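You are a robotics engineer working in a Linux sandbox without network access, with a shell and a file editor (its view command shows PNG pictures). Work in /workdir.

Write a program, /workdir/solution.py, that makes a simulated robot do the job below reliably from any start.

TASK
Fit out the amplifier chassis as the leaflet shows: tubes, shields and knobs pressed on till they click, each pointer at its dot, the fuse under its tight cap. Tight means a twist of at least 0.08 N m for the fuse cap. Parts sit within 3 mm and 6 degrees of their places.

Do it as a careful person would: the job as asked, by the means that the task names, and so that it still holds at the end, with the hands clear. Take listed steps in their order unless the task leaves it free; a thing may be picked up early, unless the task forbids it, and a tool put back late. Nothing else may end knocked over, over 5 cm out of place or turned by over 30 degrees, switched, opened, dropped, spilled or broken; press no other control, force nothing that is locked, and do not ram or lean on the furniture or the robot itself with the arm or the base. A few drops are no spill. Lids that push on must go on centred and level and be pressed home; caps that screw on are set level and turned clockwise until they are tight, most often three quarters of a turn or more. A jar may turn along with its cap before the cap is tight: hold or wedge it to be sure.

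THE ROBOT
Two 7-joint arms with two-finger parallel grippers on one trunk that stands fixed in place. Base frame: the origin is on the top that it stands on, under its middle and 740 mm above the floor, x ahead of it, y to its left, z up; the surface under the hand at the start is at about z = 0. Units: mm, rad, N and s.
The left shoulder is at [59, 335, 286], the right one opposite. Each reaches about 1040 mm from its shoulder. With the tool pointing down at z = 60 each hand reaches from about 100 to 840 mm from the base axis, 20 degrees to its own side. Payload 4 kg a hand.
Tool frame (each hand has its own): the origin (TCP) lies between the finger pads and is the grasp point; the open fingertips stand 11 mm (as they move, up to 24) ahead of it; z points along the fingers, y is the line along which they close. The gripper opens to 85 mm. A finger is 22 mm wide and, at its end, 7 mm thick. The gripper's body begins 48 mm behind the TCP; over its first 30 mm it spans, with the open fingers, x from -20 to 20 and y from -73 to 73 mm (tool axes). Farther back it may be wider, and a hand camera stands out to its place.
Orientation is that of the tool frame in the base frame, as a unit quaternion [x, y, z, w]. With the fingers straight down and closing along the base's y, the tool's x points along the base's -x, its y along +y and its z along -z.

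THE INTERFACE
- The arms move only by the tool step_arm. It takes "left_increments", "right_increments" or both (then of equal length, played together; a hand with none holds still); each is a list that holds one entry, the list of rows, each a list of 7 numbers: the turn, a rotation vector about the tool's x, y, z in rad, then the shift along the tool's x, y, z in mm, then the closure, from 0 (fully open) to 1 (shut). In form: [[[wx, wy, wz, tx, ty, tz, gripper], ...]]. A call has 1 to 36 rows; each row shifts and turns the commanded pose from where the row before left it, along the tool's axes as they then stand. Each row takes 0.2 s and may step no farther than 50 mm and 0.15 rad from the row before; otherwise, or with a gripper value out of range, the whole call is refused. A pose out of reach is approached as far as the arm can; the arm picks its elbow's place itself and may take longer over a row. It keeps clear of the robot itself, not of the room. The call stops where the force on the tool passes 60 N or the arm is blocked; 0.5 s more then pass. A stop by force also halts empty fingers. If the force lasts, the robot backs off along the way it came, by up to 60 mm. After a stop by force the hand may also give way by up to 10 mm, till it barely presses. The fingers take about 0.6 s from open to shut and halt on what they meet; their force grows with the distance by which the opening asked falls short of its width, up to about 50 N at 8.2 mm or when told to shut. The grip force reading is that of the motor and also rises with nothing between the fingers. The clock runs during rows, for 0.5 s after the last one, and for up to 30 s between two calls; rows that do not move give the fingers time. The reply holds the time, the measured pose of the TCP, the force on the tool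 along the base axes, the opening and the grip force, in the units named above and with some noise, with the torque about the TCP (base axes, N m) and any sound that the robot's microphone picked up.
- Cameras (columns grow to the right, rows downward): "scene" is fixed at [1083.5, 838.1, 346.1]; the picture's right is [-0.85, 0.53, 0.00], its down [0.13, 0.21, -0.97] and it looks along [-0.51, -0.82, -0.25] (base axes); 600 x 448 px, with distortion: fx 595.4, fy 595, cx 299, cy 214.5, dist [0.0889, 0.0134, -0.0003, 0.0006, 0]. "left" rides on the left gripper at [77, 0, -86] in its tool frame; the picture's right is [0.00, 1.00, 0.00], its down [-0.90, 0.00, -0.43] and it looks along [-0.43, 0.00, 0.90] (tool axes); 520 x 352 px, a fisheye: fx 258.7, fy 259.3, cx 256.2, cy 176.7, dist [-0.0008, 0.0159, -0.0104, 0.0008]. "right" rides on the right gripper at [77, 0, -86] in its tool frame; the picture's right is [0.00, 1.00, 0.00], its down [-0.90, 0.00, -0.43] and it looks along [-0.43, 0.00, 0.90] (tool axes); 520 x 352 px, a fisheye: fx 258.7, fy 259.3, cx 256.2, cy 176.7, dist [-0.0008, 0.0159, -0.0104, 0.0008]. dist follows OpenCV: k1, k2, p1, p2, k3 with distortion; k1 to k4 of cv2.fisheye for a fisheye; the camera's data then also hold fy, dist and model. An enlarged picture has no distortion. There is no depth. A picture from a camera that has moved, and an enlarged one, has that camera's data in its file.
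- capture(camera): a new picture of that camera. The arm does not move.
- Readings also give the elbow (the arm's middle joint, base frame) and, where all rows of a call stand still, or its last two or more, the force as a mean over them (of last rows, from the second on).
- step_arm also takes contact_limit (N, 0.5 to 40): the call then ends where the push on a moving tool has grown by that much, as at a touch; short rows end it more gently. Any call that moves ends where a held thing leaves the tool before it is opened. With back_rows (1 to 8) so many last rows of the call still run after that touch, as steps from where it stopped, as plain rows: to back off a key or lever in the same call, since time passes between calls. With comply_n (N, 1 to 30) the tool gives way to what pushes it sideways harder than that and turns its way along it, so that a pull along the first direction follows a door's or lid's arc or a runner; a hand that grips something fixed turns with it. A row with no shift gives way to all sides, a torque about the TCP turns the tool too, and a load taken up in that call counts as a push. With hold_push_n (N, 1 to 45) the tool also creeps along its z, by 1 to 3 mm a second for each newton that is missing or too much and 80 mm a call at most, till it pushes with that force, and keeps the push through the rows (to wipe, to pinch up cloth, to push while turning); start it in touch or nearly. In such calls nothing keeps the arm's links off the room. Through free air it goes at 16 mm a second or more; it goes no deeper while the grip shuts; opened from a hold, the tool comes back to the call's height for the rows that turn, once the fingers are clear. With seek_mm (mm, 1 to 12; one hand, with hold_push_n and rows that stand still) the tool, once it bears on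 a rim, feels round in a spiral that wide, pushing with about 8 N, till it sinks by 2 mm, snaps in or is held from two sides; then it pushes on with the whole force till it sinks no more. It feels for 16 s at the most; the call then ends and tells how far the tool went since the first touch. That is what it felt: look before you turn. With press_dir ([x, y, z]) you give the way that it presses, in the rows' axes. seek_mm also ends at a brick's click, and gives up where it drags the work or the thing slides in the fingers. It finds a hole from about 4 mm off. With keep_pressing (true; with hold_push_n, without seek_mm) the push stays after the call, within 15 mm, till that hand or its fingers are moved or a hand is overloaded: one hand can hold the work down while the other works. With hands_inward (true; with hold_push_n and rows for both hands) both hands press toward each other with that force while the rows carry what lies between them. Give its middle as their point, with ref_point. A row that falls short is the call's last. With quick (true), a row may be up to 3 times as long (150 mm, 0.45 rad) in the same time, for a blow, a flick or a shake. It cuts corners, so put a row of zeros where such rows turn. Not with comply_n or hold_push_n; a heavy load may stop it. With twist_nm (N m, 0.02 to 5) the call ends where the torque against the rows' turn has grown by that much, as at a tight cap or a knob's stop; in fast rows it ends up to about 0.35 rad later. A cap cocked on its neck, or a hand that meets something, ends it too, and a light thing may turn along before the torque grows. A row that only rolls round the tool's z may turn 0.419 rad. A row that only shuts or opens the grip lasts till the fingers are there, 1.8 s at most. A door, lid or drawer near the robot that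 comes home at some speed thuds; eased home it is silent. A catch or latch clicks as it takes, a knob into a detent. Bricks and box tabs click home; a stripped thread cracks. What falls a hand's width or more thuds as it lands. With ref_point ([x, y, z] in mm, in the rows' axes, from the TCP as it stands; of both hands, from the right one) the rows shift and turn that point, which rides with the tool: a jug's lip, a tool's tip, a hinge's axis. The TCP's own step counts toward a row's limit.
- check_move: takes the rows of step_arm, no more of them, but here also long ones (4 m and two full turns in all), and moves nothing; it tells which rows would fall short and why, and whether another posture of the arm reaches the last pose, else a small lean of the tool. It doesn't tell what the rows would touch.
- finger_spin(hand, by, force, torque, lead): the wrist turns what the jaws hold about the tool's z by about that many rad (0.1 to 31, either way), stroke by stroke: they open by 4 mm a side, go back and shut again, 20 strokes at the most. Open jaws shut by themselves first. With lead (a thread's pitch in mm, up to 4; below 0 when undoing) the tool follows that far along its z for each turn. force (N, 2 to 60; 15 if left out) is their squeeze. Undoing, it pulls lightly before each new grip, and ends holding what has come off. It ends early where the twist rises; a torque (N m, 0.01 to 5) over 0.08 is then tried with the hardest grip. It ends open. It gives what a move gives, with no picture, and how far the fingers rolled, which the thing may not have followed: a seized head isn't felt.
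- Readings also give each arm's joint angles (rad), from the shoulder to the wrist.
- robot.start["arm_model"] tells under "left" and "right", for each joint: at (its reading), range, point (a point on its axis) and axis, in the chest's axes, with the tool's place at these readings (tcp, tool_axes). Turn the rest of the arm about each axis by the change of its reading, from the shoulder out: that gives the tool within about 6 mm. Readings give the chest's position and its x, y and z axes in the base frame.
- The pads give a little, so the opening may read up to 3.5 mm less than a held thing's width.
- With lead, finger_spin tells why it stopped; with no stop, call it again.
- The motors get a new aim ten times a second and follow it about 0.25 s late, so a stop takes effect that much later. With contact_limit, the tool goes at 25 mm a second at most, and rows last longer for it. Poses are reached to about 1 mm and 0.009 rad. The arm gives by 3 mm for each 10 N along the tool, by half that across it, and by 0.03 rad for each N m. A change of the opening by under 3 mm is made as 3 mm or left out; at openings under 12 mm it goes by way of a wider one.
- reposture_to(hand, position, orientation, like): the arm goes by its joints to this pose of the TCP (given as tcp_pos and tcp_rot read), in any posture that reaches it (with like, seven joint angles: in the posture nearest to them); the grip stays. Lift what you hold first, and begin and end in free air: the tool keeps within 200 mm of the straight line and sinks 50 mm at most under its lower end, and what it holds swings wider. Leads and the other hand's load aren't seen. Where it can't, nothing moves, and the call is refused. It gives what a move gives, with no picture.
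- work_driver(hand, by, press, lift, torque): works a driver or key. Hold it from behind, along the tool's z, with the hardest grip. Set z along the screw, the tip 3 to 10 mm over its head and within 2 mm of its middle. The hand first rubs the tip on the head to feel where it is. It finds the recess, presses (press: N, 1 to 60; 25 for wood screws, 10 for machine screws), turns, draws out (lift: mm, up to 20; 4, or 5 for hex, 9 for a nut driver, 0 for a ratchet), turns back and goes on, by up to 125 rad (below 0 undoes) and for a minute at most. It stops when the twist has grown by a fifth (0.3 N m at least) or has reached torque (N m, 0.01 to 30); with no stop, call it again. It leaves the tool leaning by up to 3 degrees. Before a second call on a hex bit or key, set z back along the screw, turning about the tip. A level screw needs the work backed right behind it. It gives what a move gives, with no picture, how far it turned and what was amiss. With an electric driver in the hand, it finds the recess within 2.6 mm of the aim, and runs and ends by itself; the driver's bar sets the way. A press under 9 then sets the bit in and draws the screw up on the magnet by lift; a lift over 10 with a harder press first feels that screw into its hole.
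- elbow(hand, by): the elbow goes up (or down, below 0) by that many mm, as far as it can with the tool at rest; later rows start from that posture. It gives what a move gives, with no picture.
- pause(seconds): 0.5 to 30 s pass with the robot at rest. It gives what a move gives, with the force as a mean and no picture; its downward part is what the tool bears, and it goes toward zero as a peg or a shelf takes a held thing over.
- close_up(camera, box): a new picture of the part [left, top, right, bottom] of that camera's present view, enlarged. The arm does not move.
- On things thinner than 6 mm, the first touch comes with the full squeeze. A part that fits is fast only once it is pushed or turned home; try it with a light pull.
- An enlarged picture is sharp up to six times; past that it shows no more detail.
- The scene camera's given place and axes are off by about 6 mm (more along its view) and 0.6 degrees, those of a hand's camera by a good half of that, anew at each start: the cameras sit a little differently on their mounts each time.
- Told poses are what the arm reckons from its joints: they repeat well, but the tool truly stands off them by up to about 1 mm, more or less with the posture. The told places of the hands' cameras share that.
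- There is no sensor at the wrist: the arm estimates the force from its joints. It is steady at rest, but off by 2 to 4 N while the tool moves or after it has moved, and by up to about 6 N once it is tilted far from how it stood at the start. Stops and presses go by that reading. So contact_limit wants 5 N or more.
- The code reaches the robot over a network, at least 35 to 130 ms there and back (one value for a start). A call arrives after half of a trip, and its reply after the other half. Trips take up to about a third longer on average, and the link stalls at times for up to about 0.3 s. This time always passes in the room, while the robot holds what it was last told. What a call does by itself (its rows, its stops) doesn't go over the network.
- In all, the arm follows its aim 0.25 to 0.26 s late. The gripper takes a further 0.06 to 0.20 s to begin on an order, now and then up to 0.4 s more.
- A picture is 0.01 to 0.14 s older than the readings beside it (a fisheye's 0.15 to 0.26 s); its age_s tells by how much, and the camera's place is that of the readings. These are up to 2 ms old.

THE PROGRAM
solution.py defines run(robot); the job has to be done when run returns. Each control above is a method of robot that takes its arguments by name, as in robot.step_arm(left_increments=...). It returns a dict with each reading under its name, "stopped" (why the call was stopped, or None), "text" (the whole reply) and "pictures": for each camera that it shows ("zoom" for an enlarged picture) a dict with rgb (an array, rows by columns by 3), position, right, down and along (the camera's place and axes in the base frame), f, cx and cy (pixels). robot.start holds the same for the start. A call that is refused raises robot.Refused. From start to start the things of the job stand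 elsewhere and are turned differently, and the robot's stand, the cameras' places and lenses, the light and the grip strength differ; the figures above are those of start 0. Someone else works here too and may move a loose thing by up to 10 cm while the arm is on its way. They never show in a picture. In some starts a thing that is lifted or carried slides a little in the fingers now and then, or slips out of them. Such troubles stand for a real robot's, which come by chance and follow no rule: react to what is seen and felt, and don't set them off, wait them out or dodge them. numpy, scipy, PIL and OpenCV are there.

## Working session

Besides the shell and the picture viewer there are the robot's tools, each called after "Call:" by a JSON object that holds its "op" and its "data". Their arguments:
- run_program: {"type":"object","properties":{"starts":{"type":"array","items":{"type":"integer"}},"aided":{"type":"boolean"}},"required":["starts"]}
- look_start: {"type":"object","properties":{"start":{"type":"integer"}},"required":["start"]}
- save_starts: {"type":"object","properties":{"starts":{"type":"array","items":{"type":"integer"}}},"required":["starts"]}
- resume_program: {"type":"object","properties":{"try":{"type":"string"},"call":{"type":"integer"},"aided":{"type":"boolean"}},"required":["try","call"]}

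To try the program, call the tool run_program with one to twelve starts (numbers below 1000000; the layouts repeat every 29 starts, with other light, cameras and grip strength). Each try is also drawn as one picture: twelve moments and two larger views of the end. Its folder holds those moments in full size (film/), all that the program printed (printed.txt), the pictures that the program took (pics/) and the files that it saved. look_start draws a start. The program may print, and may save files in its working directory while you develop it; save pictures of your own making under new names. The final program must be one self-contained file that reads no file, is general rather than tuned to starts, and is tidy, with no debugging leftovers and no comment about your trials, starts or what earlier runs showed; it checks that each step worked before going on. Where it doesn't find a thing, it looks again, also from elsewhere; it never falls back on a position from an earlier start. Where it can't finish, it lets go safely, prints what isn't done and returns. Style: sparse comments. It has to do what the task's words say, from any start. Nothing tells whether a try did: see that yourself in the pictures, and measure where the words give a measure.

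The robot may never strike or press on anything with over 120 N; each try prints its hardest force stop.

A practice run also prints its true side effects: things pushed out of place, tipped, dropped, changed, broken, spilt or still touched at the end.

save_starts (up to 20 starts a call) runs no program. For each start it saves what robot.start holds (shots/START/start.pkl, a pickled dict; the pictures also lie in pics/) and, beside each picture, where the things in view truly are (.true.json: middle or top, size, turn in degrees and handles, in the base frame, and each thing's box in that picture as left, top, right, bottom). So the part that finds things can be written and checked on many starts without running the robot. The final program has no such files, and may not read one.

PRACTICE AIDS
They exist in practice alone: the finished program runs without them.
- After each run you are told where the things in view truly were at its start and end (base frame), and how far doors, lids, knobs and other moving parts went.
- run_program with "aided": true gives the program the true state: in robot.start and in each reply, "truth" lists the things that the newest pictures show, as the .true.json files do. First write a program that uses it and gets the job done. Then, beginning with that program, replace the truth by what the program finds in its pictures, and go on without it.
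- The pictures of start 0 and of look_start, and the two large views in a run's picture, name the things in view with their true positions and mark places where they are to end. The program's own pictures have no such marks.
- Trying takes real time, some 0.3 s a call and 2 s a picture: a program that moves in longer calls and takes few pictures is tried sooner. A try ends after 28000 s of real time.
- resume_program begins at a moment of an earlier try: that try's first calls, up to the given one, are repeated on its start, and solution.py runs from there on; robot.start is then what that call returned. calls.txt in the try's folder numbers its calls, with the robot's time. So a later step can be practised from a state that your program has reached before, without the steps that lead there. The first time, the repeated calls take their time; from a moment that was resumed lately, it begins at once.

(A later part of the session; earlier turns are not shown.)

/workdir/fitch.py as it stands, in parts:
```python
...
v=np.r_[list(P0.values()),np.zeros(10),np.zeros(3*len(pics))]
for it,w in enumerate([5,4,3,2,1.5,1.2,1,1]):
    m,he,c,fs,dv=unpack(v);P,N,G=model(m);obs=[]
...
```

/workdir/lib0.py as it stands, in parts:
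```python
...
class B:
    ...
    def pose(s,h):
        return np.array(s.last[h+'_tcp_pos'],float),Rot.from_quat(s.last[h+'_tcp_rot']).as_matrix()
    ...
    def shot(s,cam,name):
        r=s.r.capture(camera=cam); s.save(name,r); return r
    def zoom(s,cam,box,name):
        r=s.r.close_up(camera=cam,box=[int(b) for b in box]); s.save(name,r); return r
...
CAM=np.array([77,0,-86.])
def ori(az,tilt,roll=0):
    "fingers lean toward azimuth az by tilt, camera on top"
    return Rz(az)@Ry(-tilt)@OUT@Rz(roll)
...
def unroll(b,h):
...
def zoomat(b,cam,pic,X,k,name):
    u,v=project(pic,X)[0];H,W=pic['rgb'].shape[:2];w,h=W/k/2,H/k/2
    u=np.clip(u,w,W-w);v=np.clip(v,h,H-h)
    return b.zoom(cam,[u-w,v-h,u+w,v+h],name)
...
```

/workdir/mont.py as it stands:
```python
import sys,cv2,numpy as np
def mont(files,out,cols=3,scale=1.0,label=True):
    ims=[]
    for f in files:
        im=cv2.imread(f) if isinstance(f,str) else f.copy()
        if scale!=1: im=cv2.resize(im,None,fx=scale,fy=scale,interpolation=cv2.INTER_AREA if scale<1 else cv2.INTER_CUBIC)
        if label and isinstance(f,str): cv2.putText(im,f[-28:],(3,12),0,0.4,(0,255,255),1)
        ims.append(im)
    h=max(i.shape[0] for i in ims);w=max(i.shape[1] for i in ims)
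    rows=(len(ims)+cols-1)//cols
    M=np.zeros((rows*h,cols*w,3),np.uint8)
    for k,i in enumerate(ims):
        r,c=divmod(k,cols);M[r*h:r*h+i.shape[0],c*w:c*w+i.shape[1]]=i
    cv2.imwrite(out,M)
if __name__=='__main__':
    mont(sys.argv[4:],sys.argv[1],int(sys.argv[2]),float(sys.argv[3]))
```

View /workdir/v/a.png

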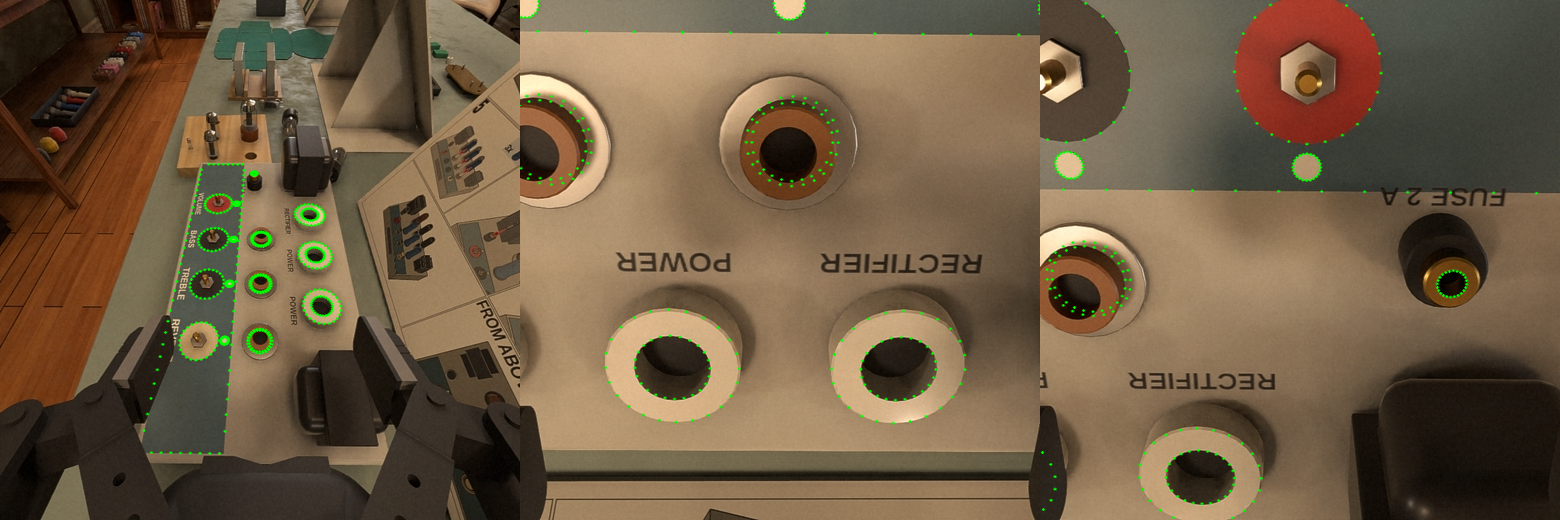

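```bash
cd /workdir; sed -i 's/^P0=.*/P0=dict(top=54,kx=57,ky=90,kd=60,kr=17.5,dx=33.5,dr=3.5,ox=-57,oy=60,od=60,oz=12,oro=18,ori=10,nx=1,ny=90,nd=60,nz=10,nro=11.3,nri=6.7,fx=11,fy=-125,fz=21,fr=3.5,px0=27,px1=89,py=174)/; s/\[5,4,3,2,1.5,1.2,1,1\]/[1.5,1.5,1.2,1,1,0.8,0.8]/; s/^v=np.r_.*/v=np.r_[list(P0.values()),[-0.81,-4.07,-2.58,0.12,0.06,-0.67],np.zeros(4),np.zeros(3*len(pics))]/' fitch.py; python3 fitch.py | tail -14; sed 's/FS=100/FS=0.01/' fitch.py > /tmp/f2.py; python3 /tmp/f2.py | tail -14 | head -3
```

```text
0.8 [0.07, 0.13, 0.13, 0.13, 0.13, 0.07, 0.07, 0.41, 0.21, 0.2, 0.2]
{'top': 53.94, 'kx': 57.08, 'ky': 89.98, 'kd': 59.95, 'kr': 17.5, 'dx': 33.58, 'dr': 3.5, 'ox': -56.76, 'oy': 60.04, 'od': 59.92, 'oz': 11.56, 'oro': 17.71, 'ori': 9.97, 'nx': 1.16, 'ny': 89.94, 'nd': 59.91, 'nz': 9.4, 'nro': 11.39, 'nri': 6.64, 'fx': 11.23, 'fy': -124.82, 'fz': 20.68, 'fr': 3.51, 'px0': 27.18, 'px1': 89.05, 'py': 173.69}
he [-0.84 -4.03 -2.57  0.13  0.07 -0.57] c [-0.   -0.06 -0.06] fs -8.381582124406812e-05
[[-0.54  0.02 -0.02]
 [-0.16 -0.02  0.18]
 [-0.61 -0.35 -0.99]
 [ 0.23  0.47  0.49]
 [ 0.01  0.14  0.33]
 [ 0.33 -0.1  -0.18]
 [ 0.13 -0.39  0.37]
 [ 0.17  0.29 -0.  ]
 [ 0.13  0.07 -0.15]
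 [-0.18  0.09 -0.34]
 [ 0.02  1.23 -0.05]]
0.8 [0.07, 0.13, 0.13, 0.13, 0.13, 0.07, 0.07, 0.4, 0.21, 0.2, 0.2]
{'top': 53.99, 'kx': 57.12, 'ky': 90.08, 'kd': 60.0, 'kr': 17.51, 'dx': 33.61, 'dr': 3.51, 'ox': -56.82, 'oy': 60.12, 'od': 59.97, 'oz': 11.57, 'oro': 17.73, 'ori': 9.98, 'nx': 1.15, 'ny': 90.04, 'nd': 59.96, 'nz': 9.41, 'nro': 11.4, 'nri': 6.65, 'fx': 11.23, 'fy': -124.9, 'fz': 20.71, 'fr': 3.51, 'px0': 27.2, 'px1': 89.12, 'py': 173.83}
he [-0.85 -4.01 -2.56  0.13  0.07 -0.59] c [-0.   -0.07 -0.04] fs -0.11493721849670155
```

```bash
cd /workdir
cat >> lib0.py <<'E'
class B2(B):
    def __init__(s,robot):
        super().__init__(robot); s.cmd={h:s.pose(h) for h in ('left','right')}
    def show(s,h,tag=''):
        p1,R1=s.pose(h);p,R=s.cmd[h];r=s.last
        extra=[l for l in r['text'].split('\n') if not l.startswith(('left','right','time','chest'))]
        print(tag,h[0],p1,'e',np.round(p1-p,1),round(np.degrees(Rot.from_matrix(R1.T@R).magnitude()),2),'F',r[h+'_contact_force'],'M',r[h+'_moment'],'gap',r[h+'_finger_gap'],r[h+'_grasp_force'],'t',r['time'],r['stopped'] or '',extra or '')
    def go(s,h,p=None,R=None,g=None,step=45,ang=0.14,nmin=1,still=0,quiet=False,**kw):
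        p0,R0=s.cmd[h]
        if R is None:R=R0
        if p is None:p=p0
        if g is not None: s.g[h]=g
        rows=s.rows(p0,R0,np.array(p,float),R,s.g[h],step,ang,nmin)+[[0]*6+[s.g[h]]]*still
        s.cmd[h]=(np.array(p,float),R)
        while rows:
            s.last=s.r.step_arm(**{h+'_increments':[rows[:36]]},**kw); rows=rows[36:]
            if s.last['stopped']: break
        if not quiet or s.last['stopped']: s.show(h)
        if s.last['stopped'] or 'hold_push_n' in kw or 'comply_n' in kw or 'short' in s.last['text']: s.cmd[h]=s.pose(h)
        return s.last
    def gap(s,h,mm,**kw): return s.go(h,g=float(np.clip(1-mm/85,0,1)),**kw)
    def rel(s,h,d,**kw): return s.go(h,s.cmd[h][0]+d,**kw)
def truth(r,name):
    for t in r.get('truth',[]):
        if name in t['name']: print('  T',t['name'],t['centre'],t['yaw'],t['tilt'],{k:v for k,v in t.items() if k not in('name','centre','yaw','tilt','size','box')})
E
cat lib0.py > solution.py; cat >> solution.py <<'E'
def run(robot):
    b=B2(robot)
    unroll(b,'left');unroll(b,'right')
    h='right'
    b.go(h,[676,-287,200],ori(0,0))
    for i in range(3): b.go(h)
    for i in range(4): b.rel(h,[0.3,0,0])
    for i in range(3): b.rel(h,[0,0.3,0],still=2)
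    b.gap(h,50)
    b.go(h,[676,-287,78],step=20,still=2)
    b.zoom(h,[156,120,356,320],'pre')
    b.go(h,g=1)
    b.go(h,still=2)
    b.zoom(h,[156,120,356,320],'held')
    b.go(h,[676,-287,200],step=20)
    b.go(h,[560,-150,330],ori(60,0))
    R=ori(-90,100)
    b.go('left',[520,200,400],ori(-90,25))
    b.go('left',np.array([560,150,340])-R@CAM,R,still=2)
    b.go(h,[560,-150,330],ori(0,0),still=2)
    p=b.shot('left','side')['pictures']['left']
    r=zoomat(b,'left',p,[560,-150,305],5,'sidez'); truth(r,'rect')
    b.go('left',[520,300,400],ori(-90,25))
    b.go(h,[593.1,-40,200],ori(0,0))
    b.go(h,[593.1,-40,140],still=2)
    r=b.zoom(h,[156,120,356,320],'hover');truth(r,'rect')
    for i in range(9):
        r=b.rel(h,[0,0,-2.5],still=2,contact_limit=30)
        if r['stopped']: break
    r=b.zoom(h,[156,120,356,320],'in');truth(r,'rect')
    for f in (10,20,30,40):
        b.go(h,nmin=8,hold_push_n=f)
    r=b.zoom(h,[156,120,356,320],'in2');truth(r,'rect')
    b.gap(h,45)
    b.rel(h,[0,0,80])
    r=b.zoom(h,[156,120,356,320],'out');truth(r,'rect')
E
```

```text
(no output)
```

Call:
{"op": "run_program", "data": {"starts": [0], "aided": true}}

```text
start 0: the program ran to its end; ended at 66 s after 52 calls; force stops 0; side effects: none; picture: runs/007_start0/film.png
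truly, at the start (base frame, mm): amplifier chassis middle [650.0, 20.0, 58.0], turned 90.0 degrees; cartridge fuse middle [780.0, -250.0, 22.0], turned 94.0 degrees; rectifier tube middle [676.0, -287.0, 48.0], turned 94.0 degrees; power tube middle [598.0, -337.0, 16.0], turned 10.0 degrees; power tube middle [528.0, -212.0, 16.0], turned -38.0 degrees; preamp tube middle [634.0, -436.0, 11.0], turned -4.0 degrees; preamp tube middle [740.0, -282.0, 41.0], turned 94.0 degrees; preamp tube middle [737.0, -224.0, 41.0], turned 94.0 degrees; tube shield middle [598.0, 308.0, 15.0], turned 10.0 degrees; tube shield middle [480.0, 364.0, 15.0], turned 76.0 degrees; tube shield middle [619.0, 379.0, 15.0], turned 113.0 degrees; fuse cap middle [749.0, 384.0, 12.0], turned 29.0 degrees; red pointer knob middle [671.0, 302.0, 9.0], turned 108.0 degrees; black pointer knob middle [725.0, 329.0, 9.0], turned 171.0 degrees; black pointer knob middle [517.0, 433.0, 9.0], turned 12.0 degrees; cream pointer knob middle [658.0, 241.0, 9.0], turned -25.0 degrees
truly, at the end (base frame, mm): amplifier chassis middle [650.0, 20.0, 58.0], turned 90.0 degrees; cartridge fuse middle [780.0, -250.0, 22.0], turned 94.0 degrees; rectifier tube middle [594.0, -40.0, 95.0], turned 98.0 degrees; power tube middle [598.0, -337.0, 16.0], turned 10.0 degrees; power tube middle [528.0, -212.0, 16.0], turned -38.0 degrees; preamp tube middle [634.0, -436.0, 11.0], turned -4.0 degrees; preamp tube middle [740.0, -282.0, 41.0], turned 94.0 degrees; preamp tube middle [737.0, -224.0, 41.0], turned 94.0 degrees; tube shield middle [598.0, 308.0, 15.0], turned 10.0 degrees; tube shield middle [480.0, 364.0, 15.0], turned 76.0 degrees; tube shield middle [619.0, 379.0, 15.0], turned 113.0 degrees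; fuse cap middle [749.0, 384.0, 12.0], turned 29.0 degrees; red pointer knob middle [671.0, 302.0, 9.0], turned 108.0 degrees; black pointer knob middle [725.0, 329.0, 9.0], turned 171.0 degrees; black pointer knob middle [517.0, 433.0, 9.0], turned 12.0 degrees; cream pointer knob middle [658.0, 241.0, 9.0], turned -25.0 degrees
 36.7  
 r [ 560.8 -149.2  330.1] e [0.8 0.8 0.1] 0.16 F [-1.7, -1.2, -0.4] M [0.19, -0.25, 0.02] gap 28.8 49.0 t 39.2  
  T rectifier tube [559.0, -149.0, 299.0] 98.0 0 {'foot_top_z': [260.0, 337.0]}
 l [519.5 300.6 400.8] e [-0.5  0.6  0.8] 0.16 F [1.3, -1.4, -2.4] M [0.28, 0.05, -0.13] gap 85.2 0.0 t 41.9  
 r [594.1 -38.4 200. ] e [1.  1.6 0. ] 0.16 F [0.5, 0.8, -0.6] M [-0.16, -0.02, 0.03] gap 28.8 49.5 t 43.3  
 r [593.3 -39.2 139.8] e [ 0.2  0.8 -0.2] 0.2 F [2.2, -1.9, 0.0] M [0.27, 0.21, 0.05] gap 28.8 48.6 t 44.6  
  T rectifier tube [592.0, -39.0, 109.0] 98.0 0 {'foot_top_z': [70.0, 147.0]}
 r [593.7 -39.1 137.6] e [0.6 0.9 0.1] 0.2 F [0.6, -1.4, 1.2] M [0.23, -0.04, 0.05] gap 28.8 49.3 t 45.8  
 r [593.9 -39.3 136.6] e [0.8 0.7 1.6] 0.2 F [0.2, -1.3, 1.6] M [0.19, 0.01, 0.02] gap 28.8 49.2 t 47.0  
 r [594.1 -39.3 136.6] e [1.  0.7 4.1] 0.34 F [-0.8, -1.6, 5.7] M [0.19, 0.1, 0.03] gap 28.8 49.0 t 48.1  
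 r [594.6 -39.1 136.4] e [1.5 0.9 6.4] 0.41 F [-1.3, -2.0, 8.8] M [0.23, 0.16, 0.05] gap 28.8 49.2 t 49.3  
 r [595.2 -40.3 126.1] e [ 2.1 -0.3 -1.4] 0.34 F [5.6, -1.6, 0.0] M [0.14, 0.28, 0.03] gap 28.8 49.1 t 50.4  ['heard: snap']
 r [595.2 -40.3 126.1] e [ 2.1 -0.3  1.1] 0.28 F [4.7, -2.1, 3.6] M [0.15, 0.31, 0.03] gap 28.8 49.3 t 51.6  
 r [595.2 -40.3 126.1] e [ 2.1 -0.3  3.6] 0.34 F [3.7, -2.6, 6.7] M [0.14, 0.33, 0.05] gap 28.8 49.1 t 52.7  
 r [595.1 -40.3 126.1] e [ 2.  -0.3  6.1] 0.34 F [2.2, -3.2, 11.4] M [0.11, 0.35, 0.04] gap 28.8 48.9 t 53.9  
 r [595.1 -40.3 126.2] e [ 2.  -0.3  8.7] 0.32 F [1.1, -3.7, 14.5] M [0.09, 0.37, 0.05] gap 28.8 49.2 t 55.0  
  T rectifier tube [594.0, -40.0, 95.0] 98.0 0 {'foot_top_z': [57.0, 133.0]}
 r [595.2 -40.3 126.1] e [ 2.1 -0.3  8.6] 0.32 F [3.2, -2.1, 9.5] M [0.02, 0.33, 0.05] gap 28.8 49.0 t 57.2  
 r [595.2 -40.3 126.2] e [0.  0.  0.1] 0.11 F [-0.4, -3.6, 20.2] M [-0.06, 0.44, 0.07] gap 28.8 49.3 t 59.4  
 r [595.2 -40.3 126.1] e [ 0.   0.  -0.1] 0.11 F [-3.3, -4.6, 29.4] M [-0.16, 0.51, 0.07] gap 28.8 48.6 t 61.5  
 r [595.1 -40.4 126. ] e [-0.1 -0.1 -0.1] 0.32 F [-7.4, -6.0, 40.4] M [-0.25, 0.51, 0.0] gap 28.8 49.4 t 63.7  
  T rectifier tube [594.0, -40.0, 95.0] 98.0 0 {'foot_top_z': [57.0, 133.0]}
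 r [595.  -40.5 125.8] e [-0.1 -0.1 -0.2] 0.0 F [1.2, -1.2, 1.6] M [0.21, 0.07, 0.07] gap 45.1 0.1 t 65.1  
 r [594.3 -39.4 181. ] e [ -0.8   1.  -25. ] 0.54 F [3.2, -0.4, -0.7] M [0.15, 0.41, 0.09] gap 45.1 0.0 t 66.0  
  T rectifier tube [594.0, -40.0, 95.0] 98.0 0 {'foot_top_z': [57.0, 133.0]}
```

```bash
cd /workdir; d=$(ls -d runs/*|tail -1); tail -n +9 $d/printed.txt | cut -c1-260;  python3 mont.py v/a.png 3 0.9 $d/{pre,held,sidez,hover,in,out}_zoom.png
```

```text
 r [ 425.4 -173.3  380.8] e [0.2 0.5 0.5] 0.26 F [2.3, -1.9, -0.4] M [0.29, 0.17, 0.1] gap 85.2 0.0 t 9.3  
[1.299, 0.361, 1.319, 1.426, -0.349, 1.618, -0.017]
 r [ 676.9 -286.6  200.1] e [0.9 0.4 0.1] 0.26 F [-0.8, -2.0, 1.2] M [0.48, -0.13, 0.06] gap 85.2 0.2 t 11.5  
 r [ 676.4 -286.2  200.4] e [0.4 0.8 0.4] 0.0 F [0.5, -1.9, 1.9] M [0.5, 0.1, 0.1] gap 85.2 0.0 t 12.2  
 r [ 676.4 -286.3  200.5] e [0.4 0.7 0.5] 0.0 F [0.6, -1.9, 2.0] M [0.5, 0.12, 0.1] gap 85.2 0.1 t 13.0  
 r [ 676.4 -286.3  200.4] e [0.4 0.7 0.4] 0.0 F [0.6, -1.9, 2.1] M [0.51, 0.1, 0.1] gap 85.2 0.0 t 13.7  
 r [ 677.  -286.6  200.5] e [0.7 0.4 0.5] 0.0 F [3.5, -1.9, -0.6] M [0.48, 0.5, 0.1] gap 85.2 0.0 t 14.5  
 r [ 677.  -286.3  200.8] e [0.4 0.7 0.8] 0.0 F [3.6, -1.9, -0.5] M [0.47, 0.53, 0.1] gap 85.2 0.1 t 15.2  
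 r [ 677.  -286.3  200.7] e [0.1 0.7 0.7] 0.0 F [3.7, -1.8, -0.4] M [0.45, 0.53, 0.09] gap 85.2 0.1 t 16.0  
 r [ 677.9 -287.1  200.7] e [ 0.7 -0.1  0.7] 0.0 F [0.6, -2.0, 0.2] M [0.45, 0.09, 0.06] gap 85.2 0.0 t 16.7  
 r [ 678.4 -286.1  200.6] e [1.2 0.6 0.6] 0.0 F [1.4, -2.5, -0.2] M [0.51, 0.22, 0.04] gap 85.2 0.0 t 17.9  
 r [ 678.4 -286.1  200.7] e [1.2 0.3 0.7] 0.0 F [1.4, -2.5, -0.1] M [0.52, 0.2, 0.04] gap 85.2 0.1 t 19.0  
 r [ 677.4 -285.5  200.7] e [0.2 0.6 0.7] 0.0 F [1.1, -1.4, -0.8] M [0.37, 0.12, 0.03] gap 85.2 0.1 t 20.2  
 r [ 677.4 -285.5  200.6] e [0.2 0.6 0.6] 0.0 F [1.3, -1.4, -0.9] M [0.36, 0.15, 0.03] gap 49.9 0.0 t 21.3  
 r [ 677.  -286.2   78.6] e [1.  0.8 0.6] 0.0 F [0.2, -1.0, 1.3] M [0.12, -0.12, 0.12] gap 49.9 0.2 t 23.7  
 r [ 677.  -286.3   78.8] e [1.  0.7 0.8] 0.11 F [0.1, -1.3, 1.4] M [0.17, -0.13, 0.13] gap 28.8 49.9 t 25.4  
 r [ 677.  -286.3   78.8] e [1.  0.7 0.8] 0.11 F [0.1, -1.4, 1.4] M [0.17, -0.13, 0.13] gap 28.8 49.7 t 26.5  
 r [ 675.9 -286.7  200.9] e [-0.1  0.3  0.9] 0.11 F [-0.5, -0.1, -0.8] M [0.03, -0.16, -0.02] gap 28.8 49.6 t 28.6  
 r [ 560.7 -148.8  330.3] e [0.7 1.2 0.3] 0.1 F [0.1, -1.5, 0.5] M [0.31, -0.06, 0.14] gap 28.8 48.4 t 30.8  
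 l [520.5 200.7 400.3] e [0.5 0.7 0.3] 0.27 F [1.1, -0.8, -1.7] M [0.16, -0.06, -0.13] gap 85.2 0.0 t 33.7  
 l [560.3  52.2 278.7] e [ 0.3  0.3 -0.4] 0.21 F [4.1, -0.1, -4.0] M [-0.53, -0.32, -0.47] gap 85.2 0.0 t 36.7  
 r [ 560.8 -149.2  330.1] e [0.8 0.8 0.1] 0.16 F [-1.7, -1.2, -0.4] M [0.19, -0.25, 0.02] gap 28.8 49.0 t 39.2  
  T rectifier tube [559.0, -149.0, 299.0] 98.0 0 {'foot_top_z': [260.0, 337.0]}
 l [519.5 300.6 400.8] e [-0.5  0.6  0.8] 0.16 F [1.3, -1.4, -2.4] M [0.28, 0.05, -0.13] gap 85.2 0.0 t 41.9  
 r [594.1 -38.4 200. ] e [1.  1.6 0. ] 0.16 F [0.5, 0.8, -0.6] M [-0.16, -0.02, 0.03] gap 28.8 49.5 t 43.3  
 r [593.3 -39.2 139.8] e [ 0.2  0.8 -0.2] 0.2 F [2.2, -1.9, 0.0] M [0.27, 0.21, 0.05] gap 28.8 48.6 t 44.6  
  T rectifier tube [592.0, -39.0, 109.0] 98.0 0 {'foot_top_z': [70.0, 147.0]}
 r [593.7 -39.1 137.6] e [0.6 0.9 0.1] 0.2 F [0.6, -1.4, 1.2] M [0.23, -0.04, 0.05] gap 28.8 49.3 t 45.8  
 r [593.9 -39.3 136.6] e [0.8 0.7 1.6] 0.2 F [0.2, -1.3, 1.6] M [0.19, 0.01, 0.02] gap 28.8 49.2 t 47.0  
 r [594.1 -39.3 136.6] e [1.  0.7 4.1] 0.34 F [-0.8, -1.6, 5.7] M [0.19, 0.1, 0.03] gap 28.8 49.0 t 48.1  
 r [594.6 -39.1 136.4] e [1.5 0.9 6.4] 0.41 F [-1.3, -2.0, 8.8] M [0.23, 0.16, 0.05] gap 28.8 49.2 t 49.3  
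 r [595.2 -40.3 126.1] e [ 2.1 -0.3 -1.4] 0.34 F [5.6, -1.6, 0.0] M [0.14, 0.28, 0.03] gap 28.8 49.1 t 50.4  ['heard: snap']
 r [595.2 -40.3 126.1] e [ 2.1 -0.3  1.1] 0.28 F [4.7, -2.1, 3.6] M [0.15, 0.31, 0.03] gap 28.8 49.3 t 51.6  
 r [595.2 -40.3 126.1] e [ 2.1 -0.3  3.6] 0.34 F [3.7, -2.6, 6.7] M [0.14, 0.33, 0.05] gap 28.8 49.1 t 52.7  
 r [595.1 -40.3 126.1] e [ 2.  -0.3  6.1] 0.34 F [2.2, -3.2, 11.4] M [0.11, 0.35, 0.04] gap 28.8 48.9 t 53.9  
 r [595.1 -40.3 126.2] e [ 2.  -0.3  8.7] 0.32 F [1.1, -3.7, 14.5] M [0.09, 0.37, 0.05] gap 28.8 49.2 t 55.0  
  T rectifier tube [594.0, -40.0, 95.0] 98.0 0 {'foot_top_z': [57.0, 133.0]}
 r [595.2 -40.3 126.1] e [ 2.1 -0.3  8.6] 0.32 F [3.2, -2.1, 9.5] M [0.02, 0.33, 0.05] gap 28.8 49.0 t 57.2  
 r [595.2 -40.3 126.2] e [0.  0.  0.1] 0.11 F [-0.4, -3.6, 20.2] M [-0.06, 0.44, 0.07] gap 28.8 49.3 t 59.4  
 r [595.2 -40.3 126.1] e [ 0.   0.  -0.1] 0.11 F [-3.3, -4.6, 29.4] M [-0.16, 0.51, 0.07] gap 28.8 48.6 t 61.5  
 r [595.1 -40.4 126. ] e [-0.1 -0.1 -0.1] 0.32 F [-7.4, -6.0, 40.4] M [-0.25, 0.51, 0.0] gap 28.8 49.4 t 63.7  
  T rectifier tube [594.0, -40.0, 95.0] 98.0 0 {'foot_top_z': [57.0, 133.0]}
 r [595.  -40.5 125.8] e [-0.1 -0.1 -0.2] 0.0 F [1.2, -1.2, 1.6] M [0.21, 0.07, 0.07] gap 45.1 0.1 t 65.1  
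 r [594.3 -39.4 181. ] e [ -0.8   1.  -25. ] 0.54 F [3.2, -0.4, -0.7] M [0.15, 0.41, 0.09] gap 45.1 0.0 t 66.0  
  T rectifier tube [594.0, -40.0, 95.0] 98.0 0 {'foot_top_z': [57.0, 133.0]}
```

View /workdir/v/a.png

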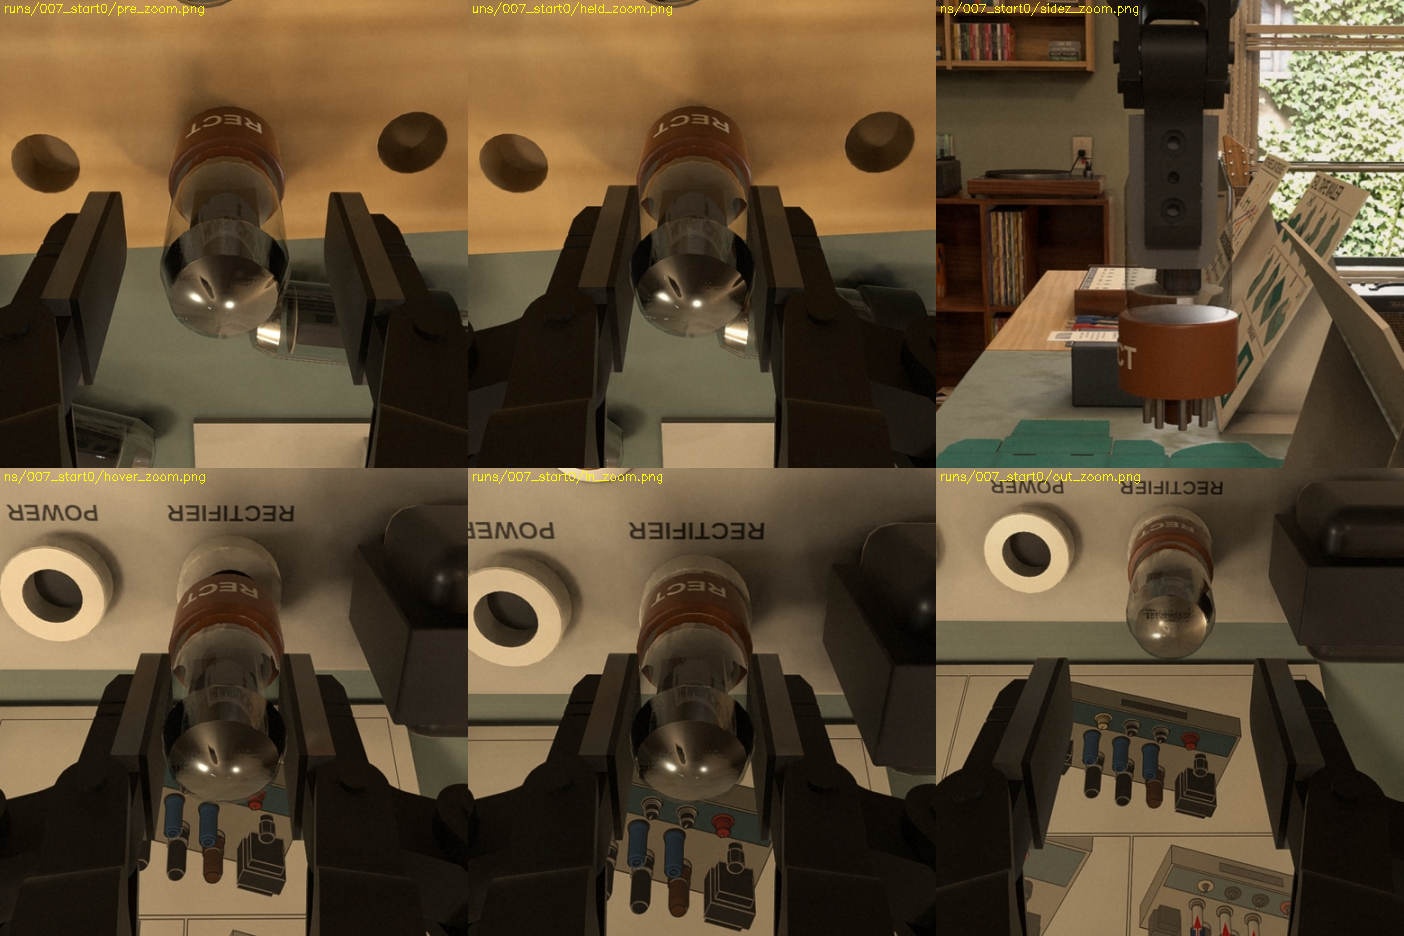

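```bash
cd /workdir; python3 - <<'E'
s=open('lib0.py').read()
s=s.replace("""extra=[l for l in r['text'].split('\\n') if not l.startswith(('left','right','time','chest'))]""","""extra=[l for l in r['text'].split('\\n') if not l.startswith(('left_','right_','time','chest')) and 'joints allow' not in l]""")
s+='''
def probe(b,h,P,R,offs,f=25,up=6,ax=(1,0,0),depth=14,**kw):
    "P: TCP place at first touch"
    for o in offs:
        b.go(h,np.array(P)+[0,0,up]+o*np.array(ax,float),R,still=2,step=25,quiet=True)
        b.show(h,f'-- off {o}')
        r=b.rel(h,[0,0,-up-depth],step=3,contact_limit=6)
        if 'snap' in r['text'] or 'click' in r['text']: return True
        Rm=b.cmd[h][1]
        r=b.go(h,nmin=12,hold_push_n=f,press_dir=list(map(float,Rm.T@[0,0,-1])),**kw)
        if 'snap' in r['text'] or 'click' in r['text']: return True
        b.rel(h,[0,0,up+4],quiet=True,still=2); b.show(h,'up')
def grab(b,h,P,R,open_=50,g=1):
    P=np.array(P,float)
    b.go(h,P+[0,0,110],R,g=1-open_/85,quiet=True)
    b.go(h,P,R,step=20,still=2)
    b.go(h,g=g,quiet=True); b.go(h,still=1)
    b.go(h,P+[0,0,120],R,step=20)
'''
open('lib0.py','w').write(s)
E
cat lib0.py > solution.py; cat >> solution.py <<'E'
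def run(robot):
    b=B2(robot)
    unroll(b,'left');unroll(b,'right')
    h='right'
    # preamp, tilted 35
    R=ori(30,35); z=R[:,2]
    grab(b,h,np.array([737,-224,54.])-10*z,R,45)
    b.zoom(h,[156,120,356,320],'pheld')
    b.go(h,[651,-10,200]-10*z,R,quiet=True)
    probe(b,h,np.array([651.1,-10,63.4+41+1])-10*z,R,[4,3,2.2,1.5,0.8,0,-1])
    truth(b.zoom(h,[156,120,356,320],'pin'),'preamp')
    b.gap(h,40); b.rel(h,[0,0,100]); b.go(h)
    truth(b.zoom(h,[156,120,356,320],'pout'),'preamp')
    R=ori(0,0)
    grab(b,h,[676,-287,78],R)
    b.go(h,[593.1,-40,200],R,quiet=True)
    probe(b,h,[593.6,-40.5,136.5],R,[5,4,3,2.2,1.5,0.8,0,-1],ax=(0,1,0))
    b.gap(h,45); b.rel(h,[0,0,100]); b.go(h)
    # fuse
    R=ori(10,25); z=R[:,2]
    grab(b,h,np.array([780,-250,32.])-18*z,R,20,g=1)
    truth(b.zoom(h,[206,160,306,260],'fheld'),'fuse')
    b.go(h,[661,-105,200]-18*z,R,quiet=True)
    b.go(h,np.array([661.1,-105,74.7+26+6])-18*z,R,still=2)
    truth(b.zoom(h,[206,160,306,260],'fhover'),'fuse')
    for o in [2.5,1.8,1.2,0.6,0,-0.6,-1.2]:
        b.go(h,np.array([661.1+o,-105,74.7+26+4])-18*z,R,still=2)
        r=b.rel(h,[0,0,-14],step=2,contact_limit=5)
        if not r['stopped']: break
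    truth(b.zoom(h,[206,160,306,260],'fin'),'fuse')
    b.gap(h,20); b.rel(h,[0,0,50]); b.go(h)
    truth(b.zoom(h,[206,130,306,230],'fout'),'fuse')
    b.go(h,[560,-300,300])
E
```

```text
(no output)
```

Call:
{"op": "run_program", "data": {"starts": [0], "aided": true}}

```text
start 0: the program ran to its end; ended at 147 s after 99 calls; force stops 0; side effects: none; picture: runs/008_start0/film.png
truly, at the start (base frame, mm): amplifier chassis middle [650.0, 20.0, 58.0], turned 90.0 degrees; cartridge fuse middle [780.0, -250.0, 22.0], turned 94.0 degrees; rectifier tube middle [676.0, -287.0, 48.0], turned 94.0 degrees; power tube middle [598.0, -337.0, 16.0], turned 10.0 degrees; power tube middle [528.0, -212.0, 16.0], turned -38.0 degrees; preamp tube middle [634.0, -436.0, 11.0], turned -4.0 degrees; preamp tube middle [740.0, -282.0, 41.0], turned 94.0 degrees; preamp tube middle [737.0, -224.0, 41.0], turned 94.0 degrees; tube shield middle [598.0, 308.0, 15.0], turned 10.0 degrees; tube shield middle [480.0, 364.0, 15.0], turned 76.0 degrees; tube shield middle [619.0, 379.0, 15.0], turned 113.0 degrees; fuse cap middle [749.0, 384.0, 12.0], turned 29.0 degrees; red pointer knob middle [671.0, 302.0, 9.0], turned 108.0 degrees; black pointer knob middle [725.0, 329.0, 9.0], turned 171.0 degrees; black pointer knob middle [517.0, 433.0, 9.0], turned 12.0 degrees; cream pointer knob middle [658.0, 241.0, 9.0], turned -25.0 degrees
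truly, at the end (base frame, mm): amplifier chassis middle [650.0, 20.0, 58.0], turned 90.0 degrees; cartridge fuse middle [661.0, -105.0, 71.0], turned 84.0 degrees; rectifier tube middle [594.0, -40.0, 95.0], turned 94.0 degrees; power tube middle [598.0, -337.0, 16.0], turned 10.0 degrees; power tube middle [528.0, -212.0, 16.0], turned -38.0 degrees; preamp tube middle [634.0, -436.0, 11.0], turned -4.0 degrees; preamp tube middle [736.0, -284.0, 41.0], turned 96.0 degrees; preamp tube middle [652.0, -10.0, 86.0], turned 88.0 degrees; tube shield middle [598.0, 308.0, 15.0], turned 10.0 degrees; tube shield middle [480.0, 364.0, 15.0], turned 76.0 degrees; tube shield middle [619.0, 379.0, 15.0], turned 113.0 degrees; fuse cap middle [749.0, 384.0, 12.0], turned 29.0 degrees; red pointer knob middle [671.0, 302.0, 9.0], turned 108.0 degrees; black pointer knob middle [725.0, 329.0, 9.0], turned 171.0 degrees; black pointer knob middle [517.0, 433.0, 9.0], turned 12.0 degrees; cream pointer knob middle [658.0, 241.0, 9.0], turned -25.0 degrees
t 129.9  
  T cartridge fuse [778.0, -250.0, 125.0] 92.0 1 {'foot_top_z': [109.0, 141.0]}
  T fuse cap [749.0, 384.0, 12.0] 29.0 0 {'foot_top_z': [0.0, 24.0]}
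 r [ 653.4 -106.1  114.9] e [-0.2  0.2 -8.1] 0.25 F [0.3, -2.4, 15.6] M [0.48, 0.45, 0.13] gap 6.5 37.0 t 133.1  
  T cartridge fuse [661.0, -105.0, 92.0] 90.0 3 {'foot_top_z': [76.0, 108.0]}
  T fuse cap [749.0, 384.0, 12.0] 29.0 0 {'foot_top_z': [0.0, 24.0]}
 r [ 653.8 -106.2  103.6] e [ -2.3   0.1 -17.4] 0.49 F [2.0, -1.5, 1.3] M [0.14, 0.23, 0.04] gap 6.5 37.7 t 134.3  
 r [ 653.6 -106.4  101.1] e [-2.5 -0.1 -5.9] 0.61 F [1.9, -3.7, 0.7] M [0.42, 0.19, 0.17] gap 6.5 37.2 t 135.8 stopped in row 5 (right hand): the force on the tool changed by as much as was asked; the commanded pose now lies on the row's line, as far along as the tool got ["stopped in row 5 (right hand): the force on the tool changed by as much as was asked; the commanded pose now lies on the row's line, as far along as the tool got"]
 r [ 655.5 -105.8  121.2] e [0.1 0.5 0.2] 0.29 F [3.4, -1.5, -1.6] M [0.13, 0.32, 0.02] gap 6.5 37.4 t 137.0  
 r [ 656.3 -105.9  114.8] e [0.9 0.4 7.8] 0.29 F [1.3, -3.1, 1.7] M [0.33, 0.23, 0.03] gap 6.5 37.6 t 138.6 stopped in row 5 (right hand): the force on the tool changed by as much as was asked; the commanded pose now lies on the row's line, as far along as the tool got ["stopped in row 5 (right hand): the force on the tool changed by as much as was asked; the commanded pose now lies on the row's line, as far along as the tool got"]
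 r [ 654.3 -105.9  120.9] e [-0.5  0.4 -0.1] 0.21 F [0.8, -2.1, -0.6] M [0.15, -0.05, 0.01] gap 6.0 37.3 t 139.8  
 r [ 654.5 -106.7  107.3] e [-0.3 -0.4  0.3] 0.27 F [2.0, -2.6, 0.6] M [0.27, 0.28, 0.2] gap 6.0 37.3 t 141.7  
  T cartridge fuse [663.0, -105.0, 84.0] 86.0 2 {'foot_top_z': [67.0, 100.0]}
  T fuse cap [749.0, 384.0, 12.0] 29.0 0 {'foot_top_z': [0.0, 24.0]}
 r [ 654.5 -106.7  107.3] e [-0.3 -0.4  0.3] 0.27 F [2.0, -2.6, 0.7] M [0.26, 0.28, 0.19] gap 19.9 0.1 t 142.9  
 r [ 653.6 -106.6  157.7] e [-1.2 -0.3  0.7] 0.28 F [1.3, -1.9, 0.3] M [0.33, 0.14, 0.08] gap 19.9 0.1 t 143.9  
 r [ 653.9 -106.5  157.5] e [-0.9 -0.2  0.5] 0.28 F [-0.3, -2.7, -0.4] M [0.43, -0.12, 0.09] gap 19.9 0.0 t 144.6  
  T cartridge fuse [661.0, -105.0, 71.0] 84.0 0 {'foot_top_z': [55.0, 87.0]}
  T fuse cap [749.0, 384.0, 12.0] 29.0 0 {'foot_top_z': [0.0, 24.0]}
 r [ 561.2 -299.5  299.9] e [ 1.2  0.5 -0.1] 0.28 F [-0.4, -2.4, -1.9] M [0.39, -0.24, 0.08] gap 19.9 0.0 t 147.2
```

```bash
cd /workdir; d=$(ls -d runs/*|tail -1); tail -n +11 $d/printed.txt | cut -c1-330 | head -40;  python3 mont.py v/a.png 3 0.8 $d/{pheld,pin,pout,fheld,fhover,fout}_zoom.png
```

```text
 r [ 732.5 -226.8   63. ] e [0.5 0.1 0.8] 0.21 F [0.5, -2.7, 1.7] M [0.36, 0.04, 0.12] gap 45.1 0.1 t 13.8  
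 r [ 732.6 -226.8   63.2] e [0.6 0.1 1. ] 0.11 F [0.6, -2.7, 1.9] M [0.36, 0.05, 0.13] gap 21.6 49.7 t 15.9  
 r [ 732.  -226.4  182.6] e [-0.   0.5  0.4] 0.21 F [0.7, -1.2, -2.7] M [0.33, -0.12, 0.01] gap 21.6 49.8 t 17.7  
-- off 4 r [650.1 -12.6 119.9] e [-0.   0.3  0.3] 0.13 F [1.5, -0.9, 0.0] M [0.04, 0.14, 0.02] gap 21.1 49.8 t 21.4  
 r [650.7 -12.  115.2] e [ 0.6  0.9 15.6] 0.32 F [0.5, -1.6, -1.0] M [0.19, -0.07, 0.1] gap 21.1 50.0 t 23.0 stopped in row 5 (right hand): the force on the tool changed by as much as was asked; the commanded pose now lies on the row's line, as far along as the tool got ["stopped in row 5 (right hand): the force on the tool chan
 r [652.9 -11.2 115.1] e [ 2.2  0.8 -0.1] 1.12 F [-2.1, -0.9, 25.3] M [-0.14, 0.3, 0.03] gap 21.1 50.2 t 25.9  
up r [652.6 -11.3 115.1] e [ -0.3  -0.1 -10. ] 0.52 F [0.2, -2.4, 8.7] M [0.4, -0.31, 0.14] gap 21.1 49.7 t 27.1  
-- off 3 r [651.9 -12.2 114.8] e [ 2.8  0.7 -4.8] 0.35 F [2.8, 0.4, 16.5] M [0.25, -0.26, 0.02] gap 21.1 49.5 t 28.2  
 r [651.8 -12.2 114.8] e [ 2.7  0.7 15.2] 0.56 F [0.0, -2.6, 1.7] M [0.34, 0.0, 0.09] gap 21.1 49.6 t 29.4 stopped in row 3 (right hand): the force on the tool changed by as much as was asked; the commanded pose now lies on the row's line, as far along as the tool got ["stopped in row 3 (right hand): the force on the tool change
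 r [655.  -10.9 114.9] e [3.2 1.3 0.1] 1.11 F [-4.7, -2.0, 24.3] M [0.21, -0.16, -0.1] gap 21.1 49.8 t 32.3  
up r [654.9 -11.4 114.9] e [ -0.1  -0.5 -10. ] 0.22 F [1.3, -1.1, 11.4] M [0.34, 0.0, 0.03] gap 21.1 49.7 t 33.5  
-- off 2.2 r [651.7 -12.  115.1] e [ 3.4  0.9 -4.5] 0.61 F [5.1, -0.6, 17.2] M [0.48, -0.24, 0.12] gap 21.1 49.8 t 34.6  
 r [651.6 -12.  115. ] e [ 3.3  0.9 15.4] 0.73 F [1.2, 0.1, 0.3] M [0.08, 0.0, -0.03] gap 21.1 49.9 t 35.8 stopped in row 3 (right hand): the force on the tool changed by as much as was asked; the commanded pose now lies on the row's line, as far along as the tool got ["stopped in row 3 (right hand): the force on the tool change
 r [654.5 -10.8 114.8] e [ 2.9  1.2 -0.2] 1.16 F [-3.3, -3.5, 24.5] M [0.21, -0.03, 0.03] gap 21.1 49.9 t 38.8  
up r [654.1 -11.  114.8] e [ -0.4  -0.2 -10. ] 0.28 F [1.3, -2.5, 10.6] M [0.43, -0.06, 0.06] gap 21.1 49.8 t 39.9  
-- off 1.5 r [650.7 -12.4 114.9] e [ 3.1  0.5 -4.7] 0.36 F [2.7, -0.4, 16.0] M [0.47, -0.4, -0.01] gap 21.1 49.7 t 41.1  
 r [649.8 -12.4 114.2] e [ 2.2  0.5 14.6] 0.28 F [-2.4, -2.1, 1.6] M [0.4, -0.04, -0.01] gap 21.1 49.7 t 42.3 stopped in row 3 (right hand): the force on the tool changed by as much as was asked; the commanded pose now lies on the row's line, as far along as the tool got ["stopped in row 3 (right hand): the force on the tool cha
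 r [650.  -12.6 114.4] e [ 0.2 -0.2  0.2] 0.75 F [-11.7, -4.6, 24.7] M [0.19, 0.16, -0.05] gap 21.1 50.0 t 45.2  
up r [649.8 -12.4 113.8] e [ -0.2   0.2 -10.6] 0.64 F [-6.9, -4.4, 10.1] M [0.36, 0.03, -0.04] gap 21.1 49.7 t 46.4  
-- off 0.8 r [648.2 -12.1 107.7] e [  1.3   0.8 -11.9] 0.2 F [-3.1, -3.7, 5.4] M [0.48, -0.13, 0.09] gap 21.1 50.0 t 47.5  ['heard: snap']
 r [648.1 -12.2 107.7] e [1.2 0.7 8.1] 0.2 F [1.0, -1.4, -2.8] M [0.53, -0.11, 0.1] gap 21.1 49.9 t 48.7 stopped in row 3 (right hand): the force on the tool changed by as much as was asked; the commanded pose now lies on the row's line, as far along as the tool got ["stopped in row 3 (right hand): the force on the tool changed 
 r [647.8 -12.5 107.7] e [-0.3 -0.3  0. ] 0.81 F [-10.4, -6.9, 25.4] M [0.38, 0.1, 0.35] gap 21.1 50.1 t 51.6  
up r [647.9 -12.3 107.7] e [  0.1   0.2 -10. ] 0.57 F [-4.3, -3.5, 9.6] M [0.47, -0.01, 0.26] gap 21.1 50.2 t 52.8  
-- off 0 r [648.1 -12.3 107.8] e [  2.    0.6 -11.8] 0.42 F [1.0, -2.3, 6.8] M [0.39, -0.11, 0.3] gap 21.1 49.5 t 54.1  
 r [648.1 -12.2 107.8] e [2.  0.7 8.2] 0.5 F [4.2, -1.5, -2.7] M [0.45, 0.01, 0.31] gap 21.1 49.4 t 55.3 stopped in row 3 (right hand): the force on the tool changed by as much as was asked; the commanded pose now lies on the row's line, as far along as the tool got ["stopped in row 3 (right hand): the force on the tool changed 
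 r [648.  -12.3 107.8] e [-0.1 -0.1  0. ] 0.35 F [-5.2, -4.3, 24.9] M [0.13, 0.25, 0.24] gap 21.1 49.3 t 58.2  
up r [648.1 -12.2 107.8] e [  0.1   0.1 -10. ] 0.4 F [-0.3, -4.2, 8.6] M [0.57, -0.18, 0.37] gap 21.1 49.5 t 59.4  
-- off -1 r [647.9 -12.3 107.8] e [  2.8   0.6 -11.8] 0.41 F [7.5, 0.6, 2.9] M [0.49, -0.06, 0.26] gap 21.1 48.9 t 60.5  
 r [647.9 -12.4 107.7] e [2.8 0.5 8.1] 0.21 F [2.6, -1.7, -2.0] M [0.29, 0.03, 0.16] gap 21.1 49.5 t 61.6 stopped in row 3 (right hand): the force on the tool changed by as much as was asked; the commanded pose now lies on the row's line, as far along as the tool got ["stopped in row 3 (right hand): the force on the tool changed
 r [647.7 -12.6 107.6] e [-0.2 -0.2 -0.1] 0.79 F [-8.3, -6.4, 25.1] M [0.15, 0.24, 0.16] gap 21.1 49.7 t 64.6  
up r [647.7 -12.5 107.7] e [ 0.   0.1 -9.9] 0.23 F [-1.9, -3.2, 12.6] M [0.15, 0.35, 0.14] gap 21.1 50.2 t 65.8  
  T preamp tube [634.0, -436.0, 11.0] -4.0 90 {'foot_top_z': [0.0, 22.0]}
  T preamp tube [740.0, -282.0, 41.0] 94.0 0 {'foot_top_z': [13.0, 68.0]}
  T preamp tube [652.0, -10.0, 86.0] 88.0 0 {'foot_top_z': [58.0, 113.0]}
 r [647.7 -12.6 107.5] e [  0.    0.  -10.1] 0.11 F [3.1, -1.0, -0.5] M [0.12, 0.19, 0.09] gap 40.0 0.1 t 67.2  
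 r [648.6 -11.4 199.5] e [  0.9   1.2 -18.1] 0.99 F [2.3, -1.8, -1.5] M [0.24, 0.18, 0.16] gap 40.0 0.0 t 68.6  
 r [648.5 -11.9 198.8] e [  0.8   0.7 -18.8] 0.99 F [2.3, -1.9, -1.6] M [0.24, 0.17, 0.16] gap 40.0 0.0 t 69.3  
  T preamp tube [634.0, -436.0, 11.0] -4.0 90 {'foot_top_z': [0.0, 22.0]}
  T preamp tube [740.0, -282.0, 41.0] 94.0 0 {'foot_top_z': [13.0, 68.0]}
  T preamp tube [652.0, -10.0, 86.0] 88.0 0 {'foot_top_z': [58.0, 113.0]}
```

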